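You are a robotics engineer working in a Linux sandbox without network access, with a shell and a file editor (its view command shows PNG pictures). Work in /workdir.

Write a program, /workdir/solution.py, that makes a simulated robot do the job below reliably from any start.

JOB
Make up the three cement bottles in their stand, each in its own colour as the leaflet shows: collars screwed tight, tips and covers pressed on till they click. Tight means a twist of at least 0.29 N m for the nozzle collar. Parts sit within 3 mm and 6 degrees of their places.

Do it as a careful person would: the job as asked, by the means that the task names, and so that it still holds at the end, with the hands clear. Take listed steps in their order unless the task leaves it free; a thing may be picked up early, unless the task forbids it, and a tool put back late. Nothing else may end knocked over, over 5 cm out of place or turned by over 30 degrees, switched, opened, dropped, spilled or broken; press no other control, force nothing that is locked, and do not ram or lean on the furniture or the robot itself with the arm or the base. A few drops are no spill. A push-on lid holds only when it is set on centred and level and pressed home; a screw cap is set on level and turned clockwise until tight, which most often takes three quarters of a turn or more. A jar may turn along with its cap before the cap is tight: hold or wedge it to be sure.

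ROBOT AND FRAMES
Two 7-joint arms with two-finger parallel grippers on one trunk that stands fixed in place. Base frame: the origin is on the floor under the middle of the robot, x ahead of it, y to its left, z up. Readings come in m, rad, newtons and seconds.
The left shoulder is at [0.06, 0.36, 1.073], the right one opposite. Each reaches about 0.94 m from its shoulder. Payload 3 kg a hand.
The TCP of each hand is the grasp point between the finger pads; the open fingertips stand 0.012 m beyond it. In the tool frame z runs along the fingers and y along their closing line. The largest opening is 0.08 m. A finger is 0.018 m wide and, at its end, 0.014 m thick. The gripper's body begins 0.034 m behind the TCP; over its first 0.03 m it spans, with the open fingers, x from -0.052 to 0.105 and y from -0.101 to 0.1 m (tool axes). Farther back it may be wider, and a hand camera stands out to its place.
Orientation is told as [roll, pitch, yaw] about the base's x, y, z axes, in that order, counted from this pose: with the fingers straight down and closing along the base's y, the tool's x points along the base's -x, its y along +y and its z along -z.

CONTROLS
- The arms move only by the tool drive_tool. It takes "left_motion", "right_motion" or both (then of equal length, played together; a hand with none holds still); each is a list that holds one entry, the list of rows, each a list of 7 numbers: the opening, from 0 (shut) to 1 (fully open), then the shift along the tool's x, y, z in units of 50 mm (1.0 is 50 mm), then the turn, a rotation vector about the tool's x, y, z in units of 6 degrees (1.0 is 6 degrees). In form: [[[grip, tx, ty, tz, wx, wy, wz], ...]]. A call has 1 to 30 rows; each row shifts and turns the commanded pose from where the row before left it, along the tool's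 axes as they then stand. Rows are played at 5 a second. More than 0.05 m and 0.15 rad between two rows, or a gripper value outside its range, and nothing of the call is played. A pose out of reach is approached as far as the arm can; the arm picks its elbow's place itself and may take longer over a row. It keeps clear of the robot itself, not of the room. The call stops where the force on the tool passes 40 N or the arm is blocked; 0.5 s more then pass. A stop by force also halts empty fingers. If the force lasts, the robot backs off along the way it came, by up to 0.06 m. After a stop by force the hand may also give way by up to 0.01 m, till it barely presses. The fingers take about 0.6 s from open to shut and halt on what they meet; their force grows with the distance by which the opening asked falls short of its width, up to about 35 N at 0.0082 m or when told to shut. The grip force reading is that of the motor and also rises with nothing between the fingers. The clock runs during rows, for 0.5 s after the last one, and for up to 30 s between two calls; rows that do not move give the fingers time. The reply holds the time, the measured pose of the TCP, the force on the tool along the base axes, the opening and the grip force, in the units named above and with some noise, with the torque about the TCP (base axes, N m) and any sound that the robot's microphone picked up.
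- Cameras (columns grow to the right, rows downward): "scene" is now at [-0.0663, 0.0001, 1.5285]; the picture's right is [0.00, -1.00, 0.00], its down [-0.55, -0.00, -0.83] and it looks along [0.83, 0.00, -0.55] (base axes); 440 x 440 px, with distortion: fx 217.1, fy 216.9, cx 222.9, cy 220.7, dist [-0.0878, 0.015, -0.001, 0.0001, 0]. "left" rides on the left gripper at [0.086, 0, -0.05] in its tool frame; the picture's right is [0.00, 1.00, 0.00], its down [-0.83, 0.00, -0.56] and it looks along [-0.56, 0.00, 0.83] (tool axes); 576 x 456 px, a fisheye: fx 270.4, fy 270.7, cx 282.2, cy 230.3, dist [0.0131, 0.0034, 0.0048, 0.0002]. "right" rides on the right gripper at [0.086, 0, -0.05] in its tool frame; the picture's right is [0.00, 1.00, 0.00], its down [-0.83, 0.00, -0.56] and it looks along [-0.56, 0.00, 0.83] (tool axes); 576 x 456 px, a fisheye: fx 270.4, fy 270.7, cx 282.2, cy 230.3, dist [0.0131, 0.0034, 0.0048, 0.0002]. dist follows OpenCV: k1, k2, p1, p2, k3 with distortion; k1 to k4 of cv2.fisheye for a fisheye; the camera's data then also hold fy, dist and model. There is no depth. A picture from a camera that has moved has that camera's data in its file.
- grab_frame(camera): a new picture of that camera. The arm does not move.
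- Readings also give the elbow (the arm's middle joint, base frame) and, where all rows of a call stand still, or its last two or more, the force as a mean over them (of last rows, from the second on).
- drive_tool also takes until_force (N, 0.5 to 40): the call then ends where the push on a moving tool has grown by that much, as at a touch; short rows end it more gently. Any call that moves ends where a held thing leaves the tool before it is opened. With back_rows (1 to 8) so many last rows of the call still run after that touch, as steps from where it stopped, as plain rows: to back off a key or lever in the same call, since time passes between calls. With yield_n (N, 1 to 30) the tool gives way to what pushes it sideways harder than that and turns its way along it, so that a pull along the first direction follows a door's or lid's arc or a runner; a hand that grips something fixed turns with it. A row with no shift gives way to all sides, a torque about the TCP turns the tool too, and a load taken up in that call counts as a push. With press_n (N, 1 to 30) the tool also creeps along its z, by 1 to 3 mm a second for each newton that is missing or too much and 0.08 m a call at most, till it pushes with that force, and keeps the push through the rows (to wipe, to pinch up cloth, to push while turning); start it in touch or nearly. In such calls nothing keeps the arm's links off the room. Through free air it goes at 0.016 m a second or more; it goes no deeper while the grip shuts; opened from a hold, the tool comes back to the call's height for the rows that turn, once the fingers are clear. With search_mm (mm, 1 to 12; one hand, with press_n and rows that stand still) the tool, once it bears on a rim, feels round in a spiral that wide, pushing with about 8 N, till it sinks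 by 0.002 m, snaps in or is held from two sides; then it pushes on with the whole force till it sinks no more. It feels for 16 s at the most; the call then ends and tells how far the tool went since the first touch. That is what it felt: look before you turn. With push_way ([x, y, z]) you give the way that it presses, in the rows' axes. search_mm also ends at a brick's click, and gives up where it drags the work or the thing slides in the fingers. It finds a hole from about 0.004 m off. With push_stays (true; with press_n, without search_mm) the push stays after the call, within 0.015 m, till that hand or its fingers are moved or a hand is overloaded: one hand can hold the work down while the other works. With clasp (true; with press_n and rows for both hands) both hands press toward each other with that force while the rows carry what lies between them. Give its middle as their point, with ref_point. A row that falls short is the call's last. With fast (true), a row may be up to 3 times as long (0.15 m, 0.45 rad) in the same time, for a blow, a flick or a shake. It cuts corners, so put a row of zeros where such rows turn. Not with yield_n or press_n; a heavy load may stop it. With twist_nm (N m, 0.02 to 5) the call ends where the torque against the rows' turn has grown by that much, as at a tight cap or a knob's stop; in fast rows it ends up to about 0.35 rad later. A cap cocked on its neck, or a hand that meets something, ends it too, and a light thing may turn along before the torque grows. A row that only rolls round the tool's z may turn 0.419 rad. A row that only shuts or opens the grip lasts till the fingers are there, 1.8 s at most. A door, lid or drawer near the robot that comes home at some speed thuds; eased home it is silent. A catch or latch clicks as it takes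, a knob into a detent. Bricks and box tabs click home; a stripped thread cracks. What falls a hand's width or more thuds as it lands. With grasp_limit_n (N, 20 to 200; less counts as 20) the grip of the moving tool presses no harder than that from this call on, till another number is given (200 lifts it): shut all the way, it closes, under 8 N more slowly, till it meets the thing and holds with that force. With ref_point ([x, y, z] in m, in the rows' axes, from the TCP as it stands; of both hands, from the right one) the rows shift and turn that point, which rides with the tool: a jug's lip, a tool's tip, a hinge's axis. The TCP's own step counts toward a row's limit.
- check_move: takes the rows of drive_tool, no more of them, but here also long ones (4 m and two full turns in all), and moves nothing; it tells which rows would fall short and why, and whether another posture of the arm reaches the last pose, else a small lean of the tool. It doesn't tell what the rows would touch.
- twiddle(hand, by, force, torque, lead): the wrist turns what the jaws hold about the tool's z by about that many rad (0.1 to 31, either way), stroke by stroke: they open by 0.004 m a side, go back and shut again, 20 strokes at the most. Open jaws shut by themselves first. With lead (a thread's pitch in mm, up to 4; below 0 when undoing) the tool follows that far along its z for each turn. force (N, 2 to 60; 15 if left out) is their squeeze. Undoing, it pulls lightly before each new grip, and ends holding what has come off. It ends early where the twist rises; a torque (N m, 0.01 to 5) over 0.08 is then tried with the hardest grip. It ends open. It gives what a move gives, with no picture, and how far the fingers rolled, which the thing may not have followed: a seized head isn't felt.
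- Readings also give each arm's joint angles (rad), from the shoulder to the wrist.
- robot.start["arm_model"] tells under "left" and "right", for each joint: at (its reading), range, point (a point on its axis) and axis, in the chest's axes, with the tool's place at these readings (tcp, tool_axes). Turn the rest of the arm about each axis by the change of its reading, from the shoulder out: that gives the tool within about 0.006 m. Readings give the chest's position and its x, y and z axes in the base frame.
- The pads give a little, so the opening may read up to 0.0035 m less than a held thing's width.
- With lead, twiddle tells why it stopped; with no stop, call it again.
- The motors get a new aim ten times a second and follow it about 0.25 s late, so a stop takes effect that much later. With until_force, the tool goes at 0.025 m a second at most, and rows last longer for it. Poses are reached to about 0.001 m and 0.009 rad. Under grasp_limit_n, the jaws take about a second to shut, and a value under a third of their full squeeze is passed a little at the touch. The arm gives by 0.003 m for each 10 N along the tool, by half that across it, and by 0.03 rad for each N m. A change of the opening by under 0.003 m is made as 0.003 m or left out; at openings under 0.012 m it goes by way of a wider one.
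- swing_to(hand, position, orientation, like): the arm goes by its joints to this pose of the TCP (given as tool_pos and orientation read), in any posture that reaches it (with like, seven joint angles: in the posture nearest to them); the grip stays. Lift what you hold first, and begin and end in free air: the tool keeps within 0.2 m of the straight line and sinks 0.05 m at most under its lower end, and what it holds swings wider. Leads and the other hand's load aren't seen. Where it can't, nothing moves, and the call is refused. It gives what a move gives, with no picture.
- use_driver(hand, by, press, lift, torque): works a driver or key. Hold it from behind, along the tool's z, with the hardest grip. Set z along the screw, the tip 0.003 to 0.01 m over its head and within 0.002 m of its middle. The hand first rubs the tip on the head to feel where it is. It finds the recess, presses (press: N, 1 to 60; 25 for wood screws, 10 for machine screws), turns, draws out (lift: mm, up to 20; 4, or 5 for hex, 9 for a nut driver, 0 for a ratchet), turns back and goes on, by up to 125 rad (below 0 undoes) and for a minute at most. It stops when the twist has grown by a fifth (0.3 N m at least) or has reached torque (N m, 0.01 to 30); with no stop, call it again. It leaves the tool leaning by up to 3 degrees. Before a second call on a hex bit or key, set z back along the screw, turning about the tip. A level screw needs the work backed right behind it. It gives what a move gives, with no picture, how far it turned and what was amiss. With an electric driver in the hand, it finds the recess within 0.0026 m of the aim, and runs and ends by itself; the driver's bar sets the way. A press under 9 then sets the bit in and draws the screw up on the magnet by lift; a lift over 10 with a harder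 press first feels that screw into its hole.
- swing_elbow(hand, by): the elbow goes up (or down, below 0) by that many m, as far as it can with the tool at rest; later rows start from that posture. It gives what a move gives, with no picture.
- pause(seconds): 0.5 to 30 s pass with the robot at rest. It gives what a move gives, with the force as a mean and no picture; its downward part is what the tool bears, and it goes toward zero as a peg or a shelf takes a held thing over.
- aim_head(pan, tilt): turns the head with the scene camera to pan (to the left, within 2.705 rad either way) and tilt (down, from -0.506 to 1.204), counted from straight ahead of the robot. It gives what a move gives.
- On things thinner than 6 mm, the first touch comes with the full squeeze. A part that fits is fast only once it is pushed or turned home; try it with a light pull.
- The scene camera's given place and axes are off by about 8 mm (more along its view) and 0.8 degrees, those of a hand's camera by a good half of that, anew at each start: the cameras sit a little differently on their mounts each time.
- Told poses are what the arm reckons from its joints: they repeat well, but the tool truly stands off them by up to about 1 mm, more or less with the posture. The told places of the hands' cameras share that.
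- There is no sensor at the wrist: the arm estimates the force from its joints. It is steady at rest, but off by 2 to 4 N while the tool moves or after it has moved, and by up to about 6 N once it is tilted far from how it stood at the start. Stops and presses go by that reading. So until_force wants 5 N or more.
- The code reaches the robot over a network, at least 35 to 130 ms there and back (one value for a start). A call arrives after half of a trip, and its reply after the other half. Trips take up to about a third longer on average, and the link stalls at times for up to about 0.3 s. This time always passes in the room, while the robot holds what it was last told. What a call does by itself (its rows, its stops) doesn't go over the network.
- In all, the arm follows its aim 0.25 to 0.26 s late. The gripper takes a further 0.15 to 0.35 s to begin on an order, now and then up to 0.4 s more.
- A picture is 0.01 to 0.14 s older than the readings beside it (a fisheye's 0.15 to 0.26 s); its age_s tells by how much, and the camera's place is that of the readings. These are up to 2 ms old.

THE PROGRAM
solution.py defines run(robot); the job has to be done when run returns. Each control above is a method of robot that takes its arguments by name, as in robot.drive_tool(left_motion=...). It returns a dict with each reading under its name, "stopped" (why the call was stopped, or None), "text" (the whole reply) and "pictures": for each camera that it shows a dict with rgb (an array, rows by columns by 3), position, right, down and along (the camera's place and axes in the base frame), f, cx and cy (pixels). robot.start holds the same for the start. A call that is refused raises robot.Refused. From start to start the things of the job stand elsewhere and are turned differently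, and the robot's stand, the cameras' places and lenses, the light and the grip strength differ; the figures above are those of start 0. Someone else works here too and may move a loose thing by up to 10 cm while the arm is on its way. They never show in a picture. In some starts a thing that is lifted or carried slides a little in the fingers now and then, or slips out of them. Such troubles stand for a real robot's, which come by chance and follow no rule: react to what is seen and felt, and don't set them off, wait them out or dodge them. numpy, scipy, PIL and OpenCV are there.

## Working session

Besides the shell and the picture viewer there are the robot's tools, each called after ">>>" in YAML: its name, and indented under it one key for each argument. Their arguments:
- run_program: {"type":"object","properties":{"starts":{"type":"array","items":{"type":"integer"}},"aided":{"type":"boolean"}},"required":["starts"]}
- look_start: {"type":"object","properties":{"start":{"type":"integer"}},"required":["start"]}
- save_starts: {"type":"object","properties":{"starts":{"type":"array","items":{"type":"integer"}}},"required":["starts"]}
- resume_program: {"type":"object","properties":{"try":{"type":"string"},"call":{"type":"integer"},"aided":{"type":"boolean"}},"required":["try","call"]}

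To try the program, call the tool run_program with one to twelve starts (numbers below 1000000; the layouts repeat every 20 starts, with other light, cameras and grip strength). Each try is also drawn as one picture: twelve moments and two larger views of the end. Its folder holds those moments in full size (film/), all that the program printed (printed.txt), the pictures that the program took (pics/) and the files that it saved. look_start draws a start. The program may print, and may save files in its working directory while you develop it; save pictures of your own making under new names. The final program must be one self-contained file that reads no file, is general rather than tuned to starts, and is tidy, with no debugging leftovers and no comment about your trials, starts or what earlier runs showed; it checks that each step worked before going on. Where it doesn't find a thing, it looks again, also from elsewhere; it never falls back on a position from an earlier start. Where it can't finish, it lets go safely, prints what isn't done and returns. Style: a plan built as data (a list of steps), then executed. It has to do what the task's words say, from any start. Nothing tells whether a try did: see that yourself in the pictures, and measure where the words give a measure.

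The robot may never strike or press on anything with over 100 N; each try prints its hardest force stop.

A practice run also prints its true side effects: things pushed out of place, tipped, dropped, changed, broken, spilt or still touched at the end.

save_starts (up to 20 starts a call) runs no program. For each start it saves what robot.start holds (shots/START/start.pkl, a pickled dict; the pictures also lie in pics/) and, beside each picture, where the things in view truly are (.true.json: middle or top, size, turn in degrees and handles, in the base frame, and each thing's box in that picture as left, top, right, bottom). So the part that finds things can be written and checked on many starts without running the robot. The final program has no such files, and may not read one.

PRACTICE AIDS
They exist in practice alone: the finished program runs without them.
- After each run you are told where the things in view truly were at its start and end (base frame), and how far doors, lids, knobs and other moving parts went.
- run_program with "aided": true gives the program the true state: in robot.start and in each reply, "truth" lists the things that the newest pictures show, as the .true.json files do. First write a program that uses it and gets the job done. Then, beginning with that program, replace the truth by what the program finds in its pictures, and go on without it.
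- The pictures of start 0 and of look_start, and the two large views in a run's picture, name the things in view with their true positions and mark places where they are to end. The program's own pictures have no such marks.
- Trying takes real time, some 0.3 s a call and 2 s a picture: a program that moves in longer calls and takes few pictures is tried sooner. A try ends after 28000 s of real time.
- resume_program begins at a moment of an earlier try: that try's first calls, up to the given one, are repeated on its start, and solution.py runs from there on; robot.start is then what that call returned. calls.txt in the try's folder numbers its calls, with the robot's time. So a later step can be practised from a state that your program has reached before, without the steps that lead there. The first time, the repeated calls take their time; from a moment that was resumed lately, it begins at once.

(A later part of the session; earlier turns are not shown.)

```bash
cd /workdir && cat build.sh && ls runs | tail -5 && wc -l src/* && cat src/a_head* src/b_vision*
```

```text
#!/bin/bash
# build.sh final | build.sh dev ["stop words"] [run-folder "resume words"]
cd /workdir
cat src/a_head.py src/b_vision.py src/c_arm.py src/d_things.py src/e_job.py > solution.py
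if [ "$1" = dev ]; then
  printf '\nSTOP_AT = "%s"\n' "$2" >> solution.py
  python3 - "$3" "$4" >> solution.py <<'P'
import sys, pickle, base64, glob
if sys.argv[1]:
    st=[s for s in pickle.load(open(glob.glob(f'/workdir/runs/{sys.argv[1]}*')[0]+'/states.pkl','rb')) if s[0].startswith(sys.argv[2])][0]
    print('RESUME =', repr(base64.b64encode(pickle.dumps(st)).decode())); print('resume at call', st[1], st[0], file=sys.stderr)
else: print('RESUME = None')
P
  python3 -c "import os;print('EXTRA =',repr(open(os.environ['EXTRA']).read() if os.environ.get('EXTRA') else ''))" >> solution.py
  cat dev/addon.py >> solution.py
fi
python3 -c "import ast;ast.parse(open('solution.py').read())" && wc -l solution.py
037_start36
037_start37
037_start38
037_start39
038_start0
   48 src/a_head.py
  298 src/b_vision.py
  246 src/c_arm.py
  144 src/d_things.py
  639 src/e_job.py
 1375 total
"""Makes up three cement bottles: bottles into the stand, collars screwed tight, tips and covers clicked on."""
from collections import Counter, namedtuple
from itertools import product

import cv2
import numpy as np
from scipy.spatial.transform import Rotation

MM = 0.001
UP = np.array([0.0, 0.0, 1.0])
FINGERS_DOWN = np.diag([-1.0, 1.0, -1.0])


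class Trouble(Exception):
    """A step did not go as it should; the text tells what was seen or felt."""


def turn(vector):
    return Rotation.from_rotvec(vector).as_matrix()


def turn_of(matrix):
    return Rotation.from_matrix(matrix).as_rotvec()


def length(vectors):
    return np.linalg.norm(vectors, axis=-1)


def unit(vectors):
    return vectors / (length(vectors)[..., None] + 1e-12)


def bearing(vector):
    return np.arctan2(vector[1], vector[0])


def swing(start, end):
    """The rotation vector that takes one direction to another the shortest way."""
    normal = np.cross(start, end)
    return unit(normal) * np.arctan2(length(normal), start @ end)


def axes_along(axis):
    """Axes whose z is the given one and whose y is level."""
    return turn(UP * bearing(axis)) @ turn([0, length(swing(UP, axis)), 0])


# ---------------------------------------------------------------- shapes

# tint: log(R/G) and log(B/G) of the plastic; faintest: the share of it that still counts (the board is a pale green).
Colour = namedtuple('Colour', 'tint faintest')
COLOURS = {'blue': Colour((-0.92, 0.46), 0.27), 'green': Colour((-0.97, -0.47), 0.425), 'yellow': Colour((0.16, -1.25), 0.3)}


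def along(corners, spacing):
    """Points spread over a chain of straight lines, and the lines' directions there."""
    points, ways = [], []
    for a, b in zip(corners[:-1], corners[1:]):
        count = max(1, int(length(b - a) / spacing))
        points.append(a + (b - a) * ((np.arange(count) + 0.5) / count)[:, None])
        ways.append(np.tile(unit(b - a), (count, 1)))
    return np.vstack(points), np.vstack(ways)


def circle(radius, height, spacing):
    """Points round a level circle, and the outward directions there."""
    count = int(2 * np.pi * radius / spacing) + 1
    angle = np.arange(count) * 2 * np.pi / count
    outward = np.c_[np.cos(angle), np.sin(angle), np.zeros(count)]
    return outward * radius + height * UP, outward


def across(points, ways, outward, eye):
    """Directions that cross an edge squarely as the eye sees it, pointing outward."""
    normals = unit(np.cross(ways, points - eye))
    return normals * np.where(np.sum(normals * outward, 1) < 0, -1.0, 1.0)[:, None]


class Lathe:
    """A round part: (height, radius) pairs from its foot up, its coloured heights and its hidden depth, in mm."""

    def __init__(self, profile, band=None, sunk=-1):
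        self.heights, self.radii = np.array(profile, float).T * MM
        self.sunk = sunk * MM
        self.height, self.radius = self.heights[-1], self.radii.max()
        self.band = None if band is None else np.array(band) * MM
        self.spacing = self.radius / 10
        levels = np.union1d(self.heights, [] if band is None else self.band)
        angle = np.arange(20) * np.pi / 10
        round_trip = np.c_[np.cos(angle), np.sin(angle), np.zeros(20)]
        self.rings = np.array([round_trip * self.radius_at(height) + height * UP for height in levels])
        self.painted = [band is None or self.band[0] <= height < self.band[1] for height in levels[:-1]]
        self.surface = np.vstack([circle(self.radius_at(height), height, 6 * MM)[0]
                                  for height in np.linspace(0, self.height, int(self.height / (6 * MM)) + 2)])

    def radius_at(self, height):
        return np.interp(height, self.heights, self.radii)

    def holds(self, points):
        height = points[..., 2]
        within = np.hypot(points[..., 0], points[..., 1]) < self.radius_at(height)
        return within & (height > 0) & (height < self.height)

    def outline(self, eye):
        """Edge points as seen from the eye, the directions across them, and which bound the colour."""
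        far = length(eye[:2])
        pieces = []
        for height, radius in zip(self.heights, self.radii):
            points, outward = circle(radius, height, self.spacing)
            pieces.append((points, np.cross(UP, outward), outward))
        for h0, h1, r0, r1 in zip(self.heights[:-1], self.heights[1:], self.radii[:-1], self.radii[1:]):
            cosine = (r0 + (r1 - r0) / (h1 - h0) * (eye[2] - h0)) / far
            for angle in bearing(eye) + np.array([-1, 1]) * np.arccos(cosine) if abs(cosine) < 1 else ():
                outward = np.array([np.cos(angle), np.sin(angle), 0.0])
                points, ways = along([outward * r0 + h0 * UP, outward * r1 + h1 * UP], self.spacing)
                pieces.append((points, ways, np.tile(outward, (len(points), 1))))
        points, ways, outward = (np.vstack(column) for column in zip(*pieces))
        normals = across(points, ways, outward, eye)
        depths = np.linspace(-1, 1, 161)[:, None] ** 3 * np.hypot(self.height, 2 * self.radius)
        sights = depths * unit(points - eye)[:, None]
        hit = [self.holds((points + side * normals * 0.15 * MM)[:, None] + sights).any(1) for side in (1, -1)]
        keep = (hit[0] != hit[1]) & (points[:, 2] > self.sunk)
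        points, normals = points[keep], np.where(hit[0][:, None], -normals, normals)[keep]
        if self.band is None:
            return points, normals, np.ones(len(points), bool)
        coloured = (points[:, 2] > self.band[0]) & (points[:, 2] < self.band[1])
        for height, side in zip(self.band, (-UP, UP)):
            ring, outward = circle(self.radius, height, self.spacing)
            front = np.sum(unit(eye - ring) * outward, 1) > 0.2
            points = np.vstack([points, ring[front]])
            normals = np.vstack([normals, across(ring, np.cross(UP, outward), side, eye)[front]])
            coloured = np.r_[coloured, np.ones(front.sum(), bool)]
        return points, normals, coloured


class StandShape:
    """The stand, with its origin in the middle of its top, x to the back and y along the pockets."""
    HALF = np.array([34.0, 112.0]) * MM
    HEIGHT, POCKET, PITCH, DEPTH = 28 * MM, 21.75 * MM, 75 * MM, 22 * MM

    def __init__(self, empty_pockets):
        self.empty_pockets = empty_pockets
        corners = np.c_[self.HALF * [(1, 1), (1, -1), (-1, -1), (-1, 1), (1, 1)], np.zeros(5)]
        self.edge, self.ways = along(corners, 4 * MM)
        self.rings, self.painted = np.array([self.edge - 4 * MM * UP, self.edge]), [True]

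    def outline(self, eye):
        pieces = [(self.edge, self.ways, np.cross(UP, self.ways))]
        for place in self.empty_pockets:
            rim, outward = circle(self.POCKET, 0.0, 2 * MM)
            pieces.append((rim + [0, place * self.PITCH, 0], np.cross(UP, outward), -outward))
        points, ways, outward = (np.vstack(column) for column in zip(*pieces))
        return points, across(points, ways, outward, eye), np.zeros(len(points), bool)


class PadShape:
    """The black pad of one open finger as its own hand's camera sees it, in the tool frame."""
    CHAINS = ([(6, -1.0, 11.7), (6, 9.0, 11.8)], [(9, 9.15, 8.0), (9, 9.2, -4.5)], [(8, 8.4, -5.2), (-8, 8.4, -5.2)],
              [(-9, 7.5, -5.25), (-9, 0.5, -5.2)], [(-9, 0.1, -4.5), (-9, 0.1, 0.0)],
              [(-9, -0.2, 7.0), (-6, -0.2, 11.0), (-3, -0.2, 12.0)])

    def __init__(self, side):
        self.scale = np.array([1, side, 1]) * MM

    def outline(self, eye):
        chains = [along((np.array(chain) + [0, 40, 0]) * self.scale, 0.7 * MM) for chain in self.CHAINS]
        points, ways = (np.vstack(column) for column in zip(*chains))
        return points, across(points, ways, points - [0, 44, 3] * self.scale, eye), np.ones(len(points), bool)


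# ---------------------------------------------------------------- seeing

# shown: share of a part's coloured area that shows its colour; overlap: the same, less what shows outside it.
Match = namedtuple('Match', 'shown overlap middle')


class View:
    """One picture of a hand's fisheye camera, and where it was taken from."""
    GLINT = cv2.getStructuringElement(cv2.MORPH_ELLIPSE, (7, 7))

    def __init__(self, picture, origin, axes):
        self.origin, self.axes = origin, axes
        self.focus = np.array([picture['f'], picture['fy']])
        self.centre = np.array([picture['cx'], picture['cy']])
        self.dist = np.array(picture['dist'])
        self.rgb = cv2.GaussianBlur(picture['rgb'].astype(np.float32), (0, 0), 0.6)
        logs = np.log(self.rgb + 6)
        chroma = logs[..., [0, 2]] - logs[..., 1:2]
        usable = chroma[::3, ::3][((self.rgb.min(2) > 40) & (self.rgb.max(2) < 245))[::3, ::3]]
        white = np.array([0.02, -0.07])
        for spread in (0.22, 0.15, 0.12):
            white = np.median(usable[length(usable - white) < spread], 0)
        self.paint = {}
        for name, (tint, faintest) in COLOURS.items():
            share = (chroma - white) @ tint / np.dot(tint, tint)
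            stray = np.abs((chroma - white) @ [tint[1], -tint[0]]) / np.dot(tint, tint)
            paint = np.clip(4 * (share - faintest), 0, 1) * np.clip(3 - 6 * stray / share.clip(0.1), 0, 1)
            self.paint[name] = cv2.morphologyEx(paint.astype(np.float32), cv2.MORPH_CLOSE, self.GLINT)
        self.paint['black'] = -logs.mean(2)
        self.paint['grey'] = np.clip(2 - length(chroma - white) / 0.1, 0, 1).astype(np.float32) * (self.rgb.max(2) > 25)

    def stretch(self, angle):
        return 1 + sum(k * angle ** (2 * n + 2) for n, k in enumerate(self.dist))

    def project(self, points):
        local = (points - self.origin) @ self.axes
        aside = np.hypot(local[..., 0], local[..., 1]) + 1e-12
        angle = np.arctan2(aside, local[..., 2])
        return self.centre + self.focus * local[..., :2] * (angle * self.stretch(angle) / aside)[..., None]

    def ray(self, pixel):
        offset = (pixel - self.centre) / self.focus
        angle = bent = length(offset) + 1e-12
        for _ in range(5):
            angle = bent / self.stretch(angle)
        return self.axes @ np.r_[np.sin(angle) * offset / bent, np.cos(angle)]

    def patches(self, colour):
        """The middles of the patches of a colour."""
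        _, _, stats, middles = cv2.connectedComponentsWithStats((self.paint[colour] > 0.5).astype(np.uint8))
        return middles[1:][stats[1:, cv2.CC_STAT_AREA] >= 30]

    def match(self, shape, colour, place, axes):
        """How a part in that pose would agree with the colour seen there."""
        rings = place + shape.rings @ axes.T
        pixels = self.project(rings)
        low = np.maximum(pixels.min((0, 1)).astype(int) - 5, 0)
        high = np.maximum(pixels.max((0, 1)).astype(int) + 6, 0)
        seen = self.paint[colour][low[1]:high[1], low[0]:high[0]]
        mask = np.zeros(seen.shape, np.uint8)
        for k in np.argsort(-length((rings[1:] + rings[:-1]).mean(1) / 2 - self.origin)) if seen.size else ():
            hull = cv2.convexHull(((pixels[k:k + 2] - low) * 16).reshape(-1, 2).astype(np.int32))
            cv2.fillConvexPoly(mask, hull, int(shape.painted[k]), shift=4)
        if not mask.any():
            return Match(0.0, 0.0, pixels.mean((0, 1)))
        seen = cv2.dilate(seen, cv2.getStructuringElement(cv2.MORPH_CROSS, (3, 3)))
        common = np.minimum(seen, mask).sum()
        return Match(common / mask.sum(), common / np.maximum(seen, mask).sum(), low + np.argwhere(mask).mean(0)[::-1])

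    def frames(self, point):
        """Whether a point lies near by and well inside the picture."""
        return length(point - self.origin) < 0.3 and (np.abs(self.project(point) - self.centre) < (210, 190)).all()

    @staticmethod
    def sample(image, pixels):
        return cv2.remap(image, pixels.astype(np.float32), None, cv2.INTER_LINEAR, borderMode=cv2.BORDER_REPLICATE)

    def lines(self, points, normals):
        """Pixels of edge points, the directions across them in the picture, and metres per pixel that way."""
        pixels = self.project(points)
        step = (self.project(points + normals * 0.1 * MM) - pixels) / (0.1 * MM)
        return pixels, unit(step), 1 / length(step)

    def rough_offsets(self, points, normals, coloured, colour, reach):
        """How far each edge point is off along its normal when the outline slides as a whole, in m."""
        pixels, ways, scale = self.lines(points, normals)
        limit = int(np.clip(reach / np.median(scale), 2, 40))
        shifts = np.mgrid[-limit:limit + 1, -limit:limit + 1].reshape(2, -1).T
        spots, step = pixels[:, None] + shifts, 1.5 * ways[:, None]
        change = self.sample(self.rgb, spots - step) - self.sample(self.rgb, spots + step)
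        score = np.minimum(length(change) / 80, 0.5)
        if coloured.any():
            paint = self.paint[colour]
            score[coloured] = (self.sample(paint, spots - step) - self.sample(paint, spots + step))[coloured]
        best = shifts[np.argmax(score.mean(0) - 0.03 * np.sum(shifts ** 2, 1) / limit ** 2)]
        return ways @ best * scale, scale, np.ones(len(points))

    def edge_offsets(self, points, normals, coloured, colour, reach):
        """How far the nearest fitting edge lies from each point along its normal, in m, and how clear it is."""
        pixels, ways, scale = self.lines(points, normals)
        steps = np.arange(-reach - 1.5, reach + 1.6, 0.5)
        spots = pixels[:, None] + steps[:, None] * ways[:, None]
        sideways = (ways @ [[0, 1], [-1, 0]])[:, None]
        tones = sum(self.sample(self.rgb, spots + side * sideways) for side in (-1, 0, 1)) / 3
        slope = length(tones[:, 2:] - tones[:, :-2])[:, 1:-1]
        score = slope[:, 1:-1] * (slope[:, 1:-1] >= np.maximum(slope[:, 2:], slope[:, :-2]))
        if coloured.any():
            paint = self.sample(self.paint[colour], spots)
            score[coloured] *= np.clip(2 * (paint[:, :-6] - paint[:, 6:]), 0, 1)[coloured]
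        best = np.argmax(np.sqrt(score) * (1 - 0.6 * (steps[3:-3] / reach) ** 2), axis=1)
        rows = np.arange(len(points))
        before, peak, after = (slope[rows, best + k] for k in range(3))
        fine = np.clip((before - after) / (4 * np.minimum(before - 2 * peak + after, -1e-6)), -0.25, 0.25)
        shown = (np.abs(pixels - self.centre) < np.array(self.rgb.shape[1::-1]) / 2 - 8).all(1)
        return (steps[3:-3][best] + fine) * scale, scale, np.clip(score[rows, best] / 6 - 0.4, 0, 1) * shown


def fit(views, shapes, colour, place, axes, doubt, frame=np.eye(3), reach=10 * MM):
    """Move shapes, as one body, till their outlines lie on the edges in the views.

    doubt tells how far the given pose may be off: three shifts and three turns along the frame's axes.
    Returns the place, the axes and the share of the outline that lies on edges.
    """
    state, stiffness = np.zeros(7), np.diag(1 / np.r_[doubt, 0.4] ** 2)
    for search, tolerance in ((None, 1e3), (None, 1e3), (4, 2), (3, 1.2), (2, 0.8), (2, 0.6), (2, 0.6)):
        now, lean = place + frame @ state[:3], turn(frame @ state[3:6]) @ axes
        rows, misses, weights = [], [], []
        for view, shape in product(views, shapes):
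            points, normals, coloured = shape.outline((view.origin - now) @ lean)
            levers, normals = points @ lean.T, normals @ lean.T
            if search is None:
                offsets, scale, clear = view.rough_offsets(now + levers, normals, coloured, colour, reach)
            else:
                offsets, scale, clear = view.edge_offsets(now + levers, normals, coloured, colour, search)
            slopes = np.c_[normals @ frame, np.cross(levers, normals) @ frame] / scale[:, None]
            rows.append(np.c_[slopes, np.ones(len(points))] * (np.arange(7) < (7 if search else 3)))
            misses.append(offsets / scale - state[6])
            weights.append(clear)
        rows, misses, weights = np.vstack(rows), np.concatenate(misses), np.concatenate(weights)
        step = np.zeros(7)
        for _ in range(4):
            trust = weights / (1 + ((misses - rows @ step) / tolerance) ** 2) ** 2
            step = np.linalg.solve(rows.T * trust @ rows + stiffness, rows.T * trust @ misses - stiffness @ state)
        state += step
        reach = 2 * MM
    matched = np.mean((np.abs(misses - rows @ step) < 0.8) & (weights > 0.3))
    return place + frame @ state[:3], turn(frame @ state[3:6]) @ axes, matched


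def meet(views, pixels):
    """The point nearest to the rays through one pixel of each view, and how far it lies from them."""
    rays = [view.ray(pixel) for view, pixel in zip(views, pixels)]
    flats = [np.eye(3) - np.outer(ray, ray) for ray in rays]
    point = np.linalg.solve(sum(flats) + 1e-9 * np.eye(3), sum(flat @ view.origin for flat, view in zip(flats, views)))
    return point, max(length(flat @ (point - view.origin)) for flat, view in zip(flats, views))


def spots(views, colour):
    """The places ahead of the cameras where all the views show a patch of the colour."""
    meetings = (meet(views, pixels) for pixels in product(*(view.patches(colour) for view in views)))
    return [point for point, miss in meetings if miss < 4 * MM and 0.03 < (point - views[0].origin) @ views[0].axes[:, 2] < 0.5]


def lay_on(views, shape, colour, spot, axes):
    """Centre a shape with these axes on the patch of colour at a spot; returns how well they overlap, and its place."""
    place = spot - axes @ shape.rings.mean((0, 1))
    place = place + spot - meet(views, [view.match(shape, colour, place, axes).middle for view in views])[0]
    return np.mean([view.match(shape, colour, place, axes).overlap for view in views]), place


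def painted(views, colour, points):
    """The share of the points that show the colour."""
    return np.mean([view.sample(view.paint[colour], view.project(points)[None]) for view in views])
```

```bash
cd /workdir && cat src/c_arm*
```

```text
# ---------------------------------------------------------------- hands

def tool_axes(yaw, tilt=0.0):
    """Fingers down, turned by yaw; a tilt above zero lowers the camera."""
    return turn(UP * yaw) @ turn([0, -tilt, 0]) @ FINGERS_DOWN


class Link:
    """The robot, and its latest readings."""

    def __init__(self, robot):
        self.robot, self.reply = robot, robot.start

    def call(self, control, **arguments):
        try:
            self.reply = getattr(self.robot, control)(**arguments)
        except self.robot.Refused as refusal:
            raise Trouble(f'{control} was refused: {refusal}') from None
        return self.reply


class Hand:
    SHIFT_UNIT, TURN_UNIT, OPEN = 50 * MM, np.radians(6), 80 * MM
    PAD = np.array([0, 0, 4 * MM])
    TWIST_LIMIT, TUCKED = np.radians(142), -0.15
    UPPER_ARM, FOREARM = 0.326, 0.392
    BODY = (((-22, -101, -110), (22, 101, -34)), ((-52, -16, -80), (-20, 16, -45)), ((72, -15, -82), (112, 15, -43)),
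            ((-50, -50, -260), (50, 50, -110)))
    FINGER = (((-9, 0, -6), (9, 14, 12)), ((-11, 8, -34), (11, 27, -6)))

    def __init__(self, link, side):
        self.link, self.side = link, side
        self.sign = 1 if side == 'left' else -1
        self.shoulder = np.array([0.06, 0.36 * self.sign, 1.073])
        self.lens = np.array([0.086, 0.0, -0.0504])
        self.lens_axes = turn([0, -np.arctan2(0.5617, 0.8273), 0]) @ turn(UP * np.pi / 2)
        self.opening = self.OPEN
        self.load = self.load_foot = self.load_axes = None
        self.aim, self.aim_axes = self.place, self.axes

    def reading(self, name):
        return np.array(self.link.reply[f'{self.side}_{name}'])

    @property
    def place(self):
        return self.reading('tool_pos')

    @property
    def axes(self):
        return Rotation.from_euler('xyz', self.reading('orientation')).as_matrix() @ FINGERS_DOWN

    @property
    def is_level(self):
        return self.axes[2, 2] > -0.3

    @property
    def load_pose(self):
        return self.place + self.axes @ self.load_foot, self.axes @ self.load_axes

    def is_at(self, place, axes, shift, spin):
        return length((place - self.place) * [1, 1, 0.5]) < shift and length(turn_of(axes @ self.axes.T)) < spin

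    def wrist(self, place, axes):
        """Where the end of the forearm lies from the shoulder in that pose."""
        flange = place - self.shoulder - 0.207 * axes[:, 2]
        return flange - 0.088 * unit(flange - (flange @ axes[:, 2]) * axes[:, 2])

    def spare_reach(self, place, axes):
        return self.UPPER_ARM + self.FOREARM - length(self.wrist(place, axes))

    def wrist_bend(self, place, axes):
        """How far the fingers point below the line of the forearm; near zero the wrist flips and the elbow drops."""
        wrist = self.wrist(place, axes)
        far = length(wrist)
        cosine = (far ** 2 + self.FOREARM ** 2 - self.UPPER_ARM ** 2) / (2 * far * self.FOREARM)
        slope = np.arccos(min(cosine, 1.0)) - np.arcsin(wrist[2] / far) + 0.21
        return -np.arcsin(axes[:, 2] @ (np.sin(slope) * unit(wrist * [1, 1, 0]) + np.cos(slope) * UP))

    def strain(self, place, axes):
        """How awkward a pose is for the arm to take from where it is; endless if it cannot."""
        spare, twist, bend = self.spare_reach(place, axes), self.twist(place, axes), self.wrist_bend(place, axes)
        jut = self.sign * self.wrist(place, axes)[1] - max(0.0, self.sign * (place - self.shoulder)[1])
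        if spare < 0 or abs(twist) > self.TWIST_LIMIT or bend < 0.15 or jut > 40 * MM:
            return np.inf
        return (0.1 * abs(twist - 0.8 * self.sign) + 0.03 * length(turn_of(axes @ self.axes.T))
                + max(0.0, 0.5 - spare / (40 * MM)) + max(0.0, 0.4 - bend))

    def within_reach(self, place, axes):
        while self.spare_reach(place, axes) < 3 * MM:
            place = place + 2 * MM * unit(self.shoulder - place)
        return place

    def middle_yaw(self, place):
        """The yaw at which the wrist's last joint is in the middle of its range."""
        return bearing(place - self.shoulder) - 0.8 * self.sign

    def posture(self, place, axes):
        """A pose as seven numbers that can be blended: place, lean and a yaw within the wrist's range."""
        lean = swing(-UP, axes[:, 2])
        twist = bearing(-turn(-lean) @ axes[:, 0]) - self.middle_yaw(place)
        return np.r_[place, lean, self.middle_yaw(place) + (twist + np.pi) % (2 * np.pi) - np.pi]

    def twist(self, place, axes):
        return self.posture(place, axes)[6] - self.middle_yaw(place)

    def path(self, start, start_axes, end, end_axes, step):
        first, last = self.posture(start, start_axes), self.posture(end, end_axes)
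        change = last - first
        count = int(max(length(change[:3]) / step, (length(change[3:6]) + abs(change[6])) / 0.13)) + 1
        return [(pose[:3], turn(pose[3:6]) @ tool_axes(pose[6])) for pose in np.linspace(first, last, count + 1)[1:]]

    def boxes(self, opening, loaded=True):
        """Lowest and highest corners of the boxes that the hand and its load fill, in the tool frame."""
        finger = np.array(self.FINGER) * MM + [0, opening / 2, 0]
        boxes = [np.array(self.BODY) * MM, finger, np.sort(finger * [1, -1, 1], axis=1)]
        if loaded and self.load:
            points = self.load_foot + self.load.shape.surface @ self.load_axes.T
            boxes.append([[points.min(0), points.max(0)]])
        return np.concatenate(boxes)

    def drive(self, rows, **how):
        """Play rows of shifts and turns; returns whether they all ran."""
        rows = [[self.opening / self.OPEN, *map(float, row)] for row in rows]
        reply = self.link.call('drive_tool', **{f'{self.side}_motion': [rows]}, **how)
        stopped, shortfall = reply['stopped'], length(self.aim - self.place) * ('out of reach' in reply['text'])
        if stopped or shortfall or 'press_n' in how:
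            self.aim, self.aim_axes = self.place, self.axes
        if self.load and (self.reading('width') < 2 * MM or 'left the tool' in (stopped or '')):
            part, self.load = self.load, None
            part.lose(self.place)
            raise Trouble(f'the {part} is not between the fingers')
        if stopped and 'until_force' not in how:
            raise Trouble(f'the {self.side} hand was stopped: {stopped}')
        if shortfall > 12 * MM:
            raise Trouble(f'the {self.side} hand fell {shortfall / MM:.0f} mm short of its aim')
        return not stopped

    def follow(self, poses, **how):
        for start in range(0, len(poses), 30):
            rows = []
            for place, axes in poses[start:start + 30]:
                shift = np.round((place - self.aim) @ self.aim_axes, 4)
                spin = np.round(turn_of(self.aim_axes.T @ axes) / self.TURN_UNIT, 2)
                rows.append(np.r_[shift / self.SHIFT_UNIT, spin])
                self.aim = self.aim + self.aim_axes @ shift
                self.aim_axes = self.aim_axes @ turn(spin * self.TURN_UNIT)
            if not self.drive(rows, **how):
                return False
        return True

    def go(self, place, axes=None, step=35 * MM, **how):
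        return self.follow(self.path(self.aim, self.aim_axes, place, self.aim_axes if axes is None else axes, step), **how)

    def cruise(self, place, axes):
        """A long way through free air; the elbow, which would drift sideways into the room, is kept tucked in."""
        poses = self.path(self.aim, self.aim_axes, place, axes, 35 * MM)
        for start in range(0, len(poses), 4):
            if abs(self.reading('joint angles')[2] - self.TUCKED) > 0.25:
                self.swing_to(self.place, self.axes, self.tucked_posture().tolist())
            self.follow(poses[start:start + 4])

    def tucked_posture(self):
        """The joint angles that leave the tool where it is and have the elbow a little inside the arm's upright plane."""
        model, angles = self.link.robot.start['arm_model'][self.side], self.reading('joint angles')
        for _ in range(20):
            spin, shift, screws = np.eye(3), np.zeros(3), []
            for point, axis, change in zip(np.array(model['point']), np.array(model['axis']), angles - model['at']):
                screws.append(np.r_[np.cross(spin @ point + shift, spin @ axis), spin @ axis])
                shift, spin = shift + spin @ (point - turn(axis * change) @ point), spin @ turn(axis * change)
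            idle_way = np.linalg.svd(np.transpose(screws))[2][-1]
            angles = angles + idle_way * np.clip((self.TUCKED - angles[2]) / idle_way[2], -0.15, 0.15)
        return angles

    def settle(self, place, axes):
        """Go to a pose in free air and take out what error is left."""
        self.go(place, axes, 8 * MM)
        for _ in range(4):
            miss, spin = place - self.place, turn_of(axes @ self.axes.T)
            if self.is_at(place, axes, 0.3 * MM, 0.01):
                break
            if self.is_at(place, axes, 8 * MM, 0.1):
                self.follow([(self.aim + 0.8 * miss, turn(0.8 * spin) @ self.aim_axes)])
            else:
                self.aim, self.aim_axes = self.place, self.axes
                self.go(place, axes, 8 * MM)
        self.aim, self.aim_axes = self.place, self.axes
        if not self.is_at(place, axes, 2 * MM, 0.05):
            raise Trouble(f'the {self.side} hand fell short of its aim')

    def roll(self, angle, step=0.4, **how):
        """Turn about the fingers' axis; above zero is clockwise as seen from the wrist."""
        count = int(np.ceil(abs(angle) / step))
        spin = round(angle / count / self.TURN_UNIT, 2)
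        self.aim_axes = self.aim_axes @ turn(UP * spin * count * self.TURN_UNIT)
        self.drive([[0, 0, 0, 0, 0, spin]] * count, **how)

    def swing_to(self, place, axes, like):
        angles = Rotation.from_matrix(axes @ FINGERS_DOWN).as_euler('xyz')
        stopped = self.link.call('swing_to', hand=self.side, position=place.tolist(), orientation=angles.tolist(),
                                 like=like)['stopped']
        self.aim, self.aim_axes = self.place, self.axes
        if stopped:
            raise Trouble(f'the {self.side} arm was stopped: {stopped}')

    def jaws(self, opening):
        if opening != self.opening:
            self.opening = opening
            self.drive([np.zeros(6)])

    def take(self, part):
        """Shut the fingers on a part; they centre it and, unless it lies end to end between them, square it up."""
        foot, axes = (part.foot - self.place) @ self.axes, self.axes.T @ part.axes
        if abs(axes[1, 2]) < 0.8:
            axes = turn(swing(axes[:, 2], unit(axes[:, 2] * [1, 0, 1]))) @ axes
        foot[1] = -axes[1, 2] * part.shape.height / 2
        self.load, self.load_foot, self.load_axes = part, foot, axes
        part.lose(part.foot)
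        self.jaws(0.0)

    def look(self):
        self.link.call('pause', seconds=0.5)
        picture = self.link.robot.grab_frame(camera=self.side)['pictures'][self.side]
        return View(picture, self.place + self.axes @ self.lens, self.axes @ self.lens_axes)

    def calibrate(self):
        """Find how the camera sits on its mount from where it shows the open finger pads."""
        self.jaws(self.OPEN)
        place, axes, matched = fit([self.look()], [PadShape(-1), PadShape(1)], 'black', self.place, self.axes,
                                   [4 * MM] * 3 + [0.005] * 3, reach=12 * MM)
        if matched < 0.8:
            raise Trouble(f'the {self.side} camera does not show the finger pads clearly')
        self.lens = (self.place + self.axes @ self.lens - place) @ axes
        self.lens_axes = axes.T @ self.axes @ self.lens_axes


def gap(boxes, place, axes, points):
    """The distance from boxes that ride on the tool to the nearest of the points."""
    local = ((points - place) @ axes)[:, None]
    return length(np.maximum(0, np.maximum(boxes[:, 0] - local, local - boxes[:, 1]))).min()


def lowest(boxes, place, axes):
    """The height of the lowest corner of boxes that ride on the tool."""
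    return place[2] + (boxes * axes[2]).min(1).sum(1).min()
```

```bash
cd /workdir && cat src/d_things*
```

```text
# ---------------------------------------------------------------- things

# grip: height of the pads on the part; tilt: the hand's preferred lean; sway: how far it may swing in the fingers;
# mouth, seat: height of the part's foot on its base where it first meets it and where it comes to rest.
Kind = namedtuple('Kind', 'name shape grip tilt sway mouth seat')
BOTTLE_PROFILE = [(0, 18.5), (2.5, 21), (52, 21), (56.7, 19.9), (60.8, 17.4), (63.5, 12), (64.5, 9), (74, 9), (76, 8.3)]
COLLAR_PROFILE = [(0, 12.7), (0.4, 13), (11.5, 13), (13, 12.4), (15.5, 5.7), (23.7, 5.5), (23.8, 2.7), (29.5, 2.4)]
SEATED_BOTTLE = Lathe(BOTTLE_PROFILE, band=(30, 48), sunk=25)
BOTTLE = Kind('bottle', Lathe(BOTTLE_PROFILE, band=(30, 48)), 43 * MM, 0.0, 0.15, 22 * MM, 0.0)
COLLAR = Kind('collar', Lathe(COLLAR_PROFILE), 10.5 * MM, 0.25, 0.001, 76 * MM, 74 * MM)
TIP = Kind('tip', Lathe([(0, 5.8), (11, 5.8), (11.1, 3.7), (32.8, 1.0)]), 11.5 * MM, 0.4, 0.001, 30 * MM, 24 * MM)
COVER = Kind('cover', Lathe([(0, 6.3), (24, 6.35), (26, 6.0), (28, 2.7)]), 12.5 * MM, 0.4, 0.001, 33 * MM, 11 * MM)
COLLAR_HOME = 66 * MM
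LOOSE, ON_BASE, RUN_DOWN, TIGHT = range(4)


class Stand:
    """The stand: the middle of its top, its axes, and which pocket each colour's label marks."""

    def __init__(self, top, yaw):
        self.top, self.axes = top, turn(UP * yaw)
        self.pockets, self.empty = {}, {-1, 0, 1}

    @classmethod
    def find(cls, views):
        """The stand, if a grey patch in the views has its outline and its three labels."""
        shape = StandShape(())
        for spot in spots(views, 'grey'):
            yaws = np.radians(np.arange(-60, 61, 3))
            guesses = [(*lay_on(views, shape, 'grey', spot, turn(UP * yaw)), yaw) for yaw in yaws]
            share, top, yaw = max(guesses, key=lambda guess: guess[0])
            stand = cls(top, yaw)
            if share > 0.5 and stand.measure(views, 0.7) and stand.read_labels(views):
                return stand
        return None

    def read_labels(self, views):
        label = np.mgrid[-34:-34:1j, -32:32:33j, -24:-4:9j].reshape(3, -1).T * MM
        for colour in COLOURS:
            shares = [painted(views, colour, self.top + (label + [0, index * StandShape.PITCH, 0]) @ self.axes.T)
                      for index in (-1, 0, 1)]
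            if max(shares) > 0.02:
                self.pockets[colour] = int(np.argmax(shares)) - 1
        return len(set(self.pockets.values())) == 3

    def measure(self, views, needed=0.45):
        """Correct the pose by the views; returns whether they show the stand there."""
        top, axes, matched = fit(views, [StandShape(self.empty)], None, self.top, self.axes,
                                 [5 * MM] * 3 + [1e-5, 1e-5, 0.05])
        if matched > needed:
            self.top, self.axes = top, axes
        return matched > needed

    def depth_of(self, points):
        """How deep each point lies inside the stand, pockets not counted; below zero outside it."""
        local = (points - self.top) @ self.axes
        return np.minimum((StandShape.HALF - np.abs(local[..., :2])).min(-1), -local[..., 2])

    def surface(self):
        grid = np.mgrid[-1:1:9j, -1:1:27j].reshape(2, -1).T * StandShape.HALF
        return self.top + np.vstack([np.c_[grid, np.full(len(grid), z)] for z in (0, -14 * MM)]) @ self.axes.T


class Pocket:
    def __init__(self, stand, colour):
        self.stand, self.colour, self.index = stand, colour, stand.pockets[colour]

    def __str__(self):
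        return f'{self.colour} pocket'

    def at(self, height):
        return self.stand.top + self.stand.axes @ [0, self.index * StandShape.PITCH, height - StandShape.DEPTH]

    def measure(self, views):
        return self.stand.measure(views)


class Part:
    """A bottle, collar, tip or cover, the base that it goes on, and its pose where that is known."""
    POSES = [np.eye(3)] + [axes_along(np.array([np.cos(a), np.sin(a), 0])) for a in np.arange(18) * np.pi / 9]

    def __init__(self, kind, colour, base):
        self.kind, self.colour, self.base = kind, colour, base
        self.foot, self.axes, self.lost_near = None, np.eye(3), None
        self.state, self.tried = LOOSE, []

    def __str__(self):
        return f'{self.colour} {self.kind.name}'

    @property
    def shape(self):
        return SEATED_BOTTLE if self.kind is BOTTLE and self.state != LOOSE else self.kind.shape

    @property
    def lean(self):
        return length(swing(UP, self.axes[:, 2]))

    @property
    def stands(self):
        return self.lean < 0.15

    @property
    def middle(self):
        return self.at(self.shape.height / 2)

    def at(self, height):
        return self.foot + self.axes[:, 2] * height

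    def surface(self):
        return self.foot + self.shape.surface @ self.axes.T

    def lose(self, near):
        self.foot, self.lost_near, self.state = None, near, LOOSE

    def shown(self, views, foot, axes):
        return np.mean([view.match(self.shape, self.colour, foot, axes).shown for view in views])

    def measure(self, views, reach=10 * MM, needed=0.35):
        """Correct the pose by the views; returns whether they show the part there."""
        foot, axes, matched = fit(views, [self.shape], self.colour, self.foot, self.axes, [5 * MM] * 3 + [0.1] * 3,
                                  reach=reach)
        seen = matched > needed and self.shown(views, foot, axes) > 0.55
        if seen:
            self.foot, self.axes = foot, axes
        return seen

    def examine(self, views):
        """Like measure, for a part that has fallen over: either end may be its top, and either may lie higher."""
        fits = []
        for sense, slope in product((1, -1), (0.0, 0.3, -0.3)):
            axes = axes_along(unit(sense * unit(self.axes[:, 2] * [1, 1, 0]) + slope * UP))
            foot = self.middle - axes[:, 2] * self.shape.height / 2
            foot, axes, matched = fit(views, [self.shape], self.colour, foot, axes, [5 * MM] * 3 + [0.2] * 3)
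            overlap = np.mean([view.match(self.shape, self.colour, foot, axes).overlap for view in views])
            fits.append((matched + overlap, foot, axes))
        score, foot, axes = max(fits, key=lambda found: found[0])
        if score > 1.0:
            middle = foot + axes[:, 2] * self.shape.height / 2
            self.axes = axes_along(unit(axes[:, 2] * [1, 1, abs(axes[2, 2]) > 0.2]))
            self.foot = middle - self.axes[:, 2] * self.shape.height / 2
        return score > 1.0
```

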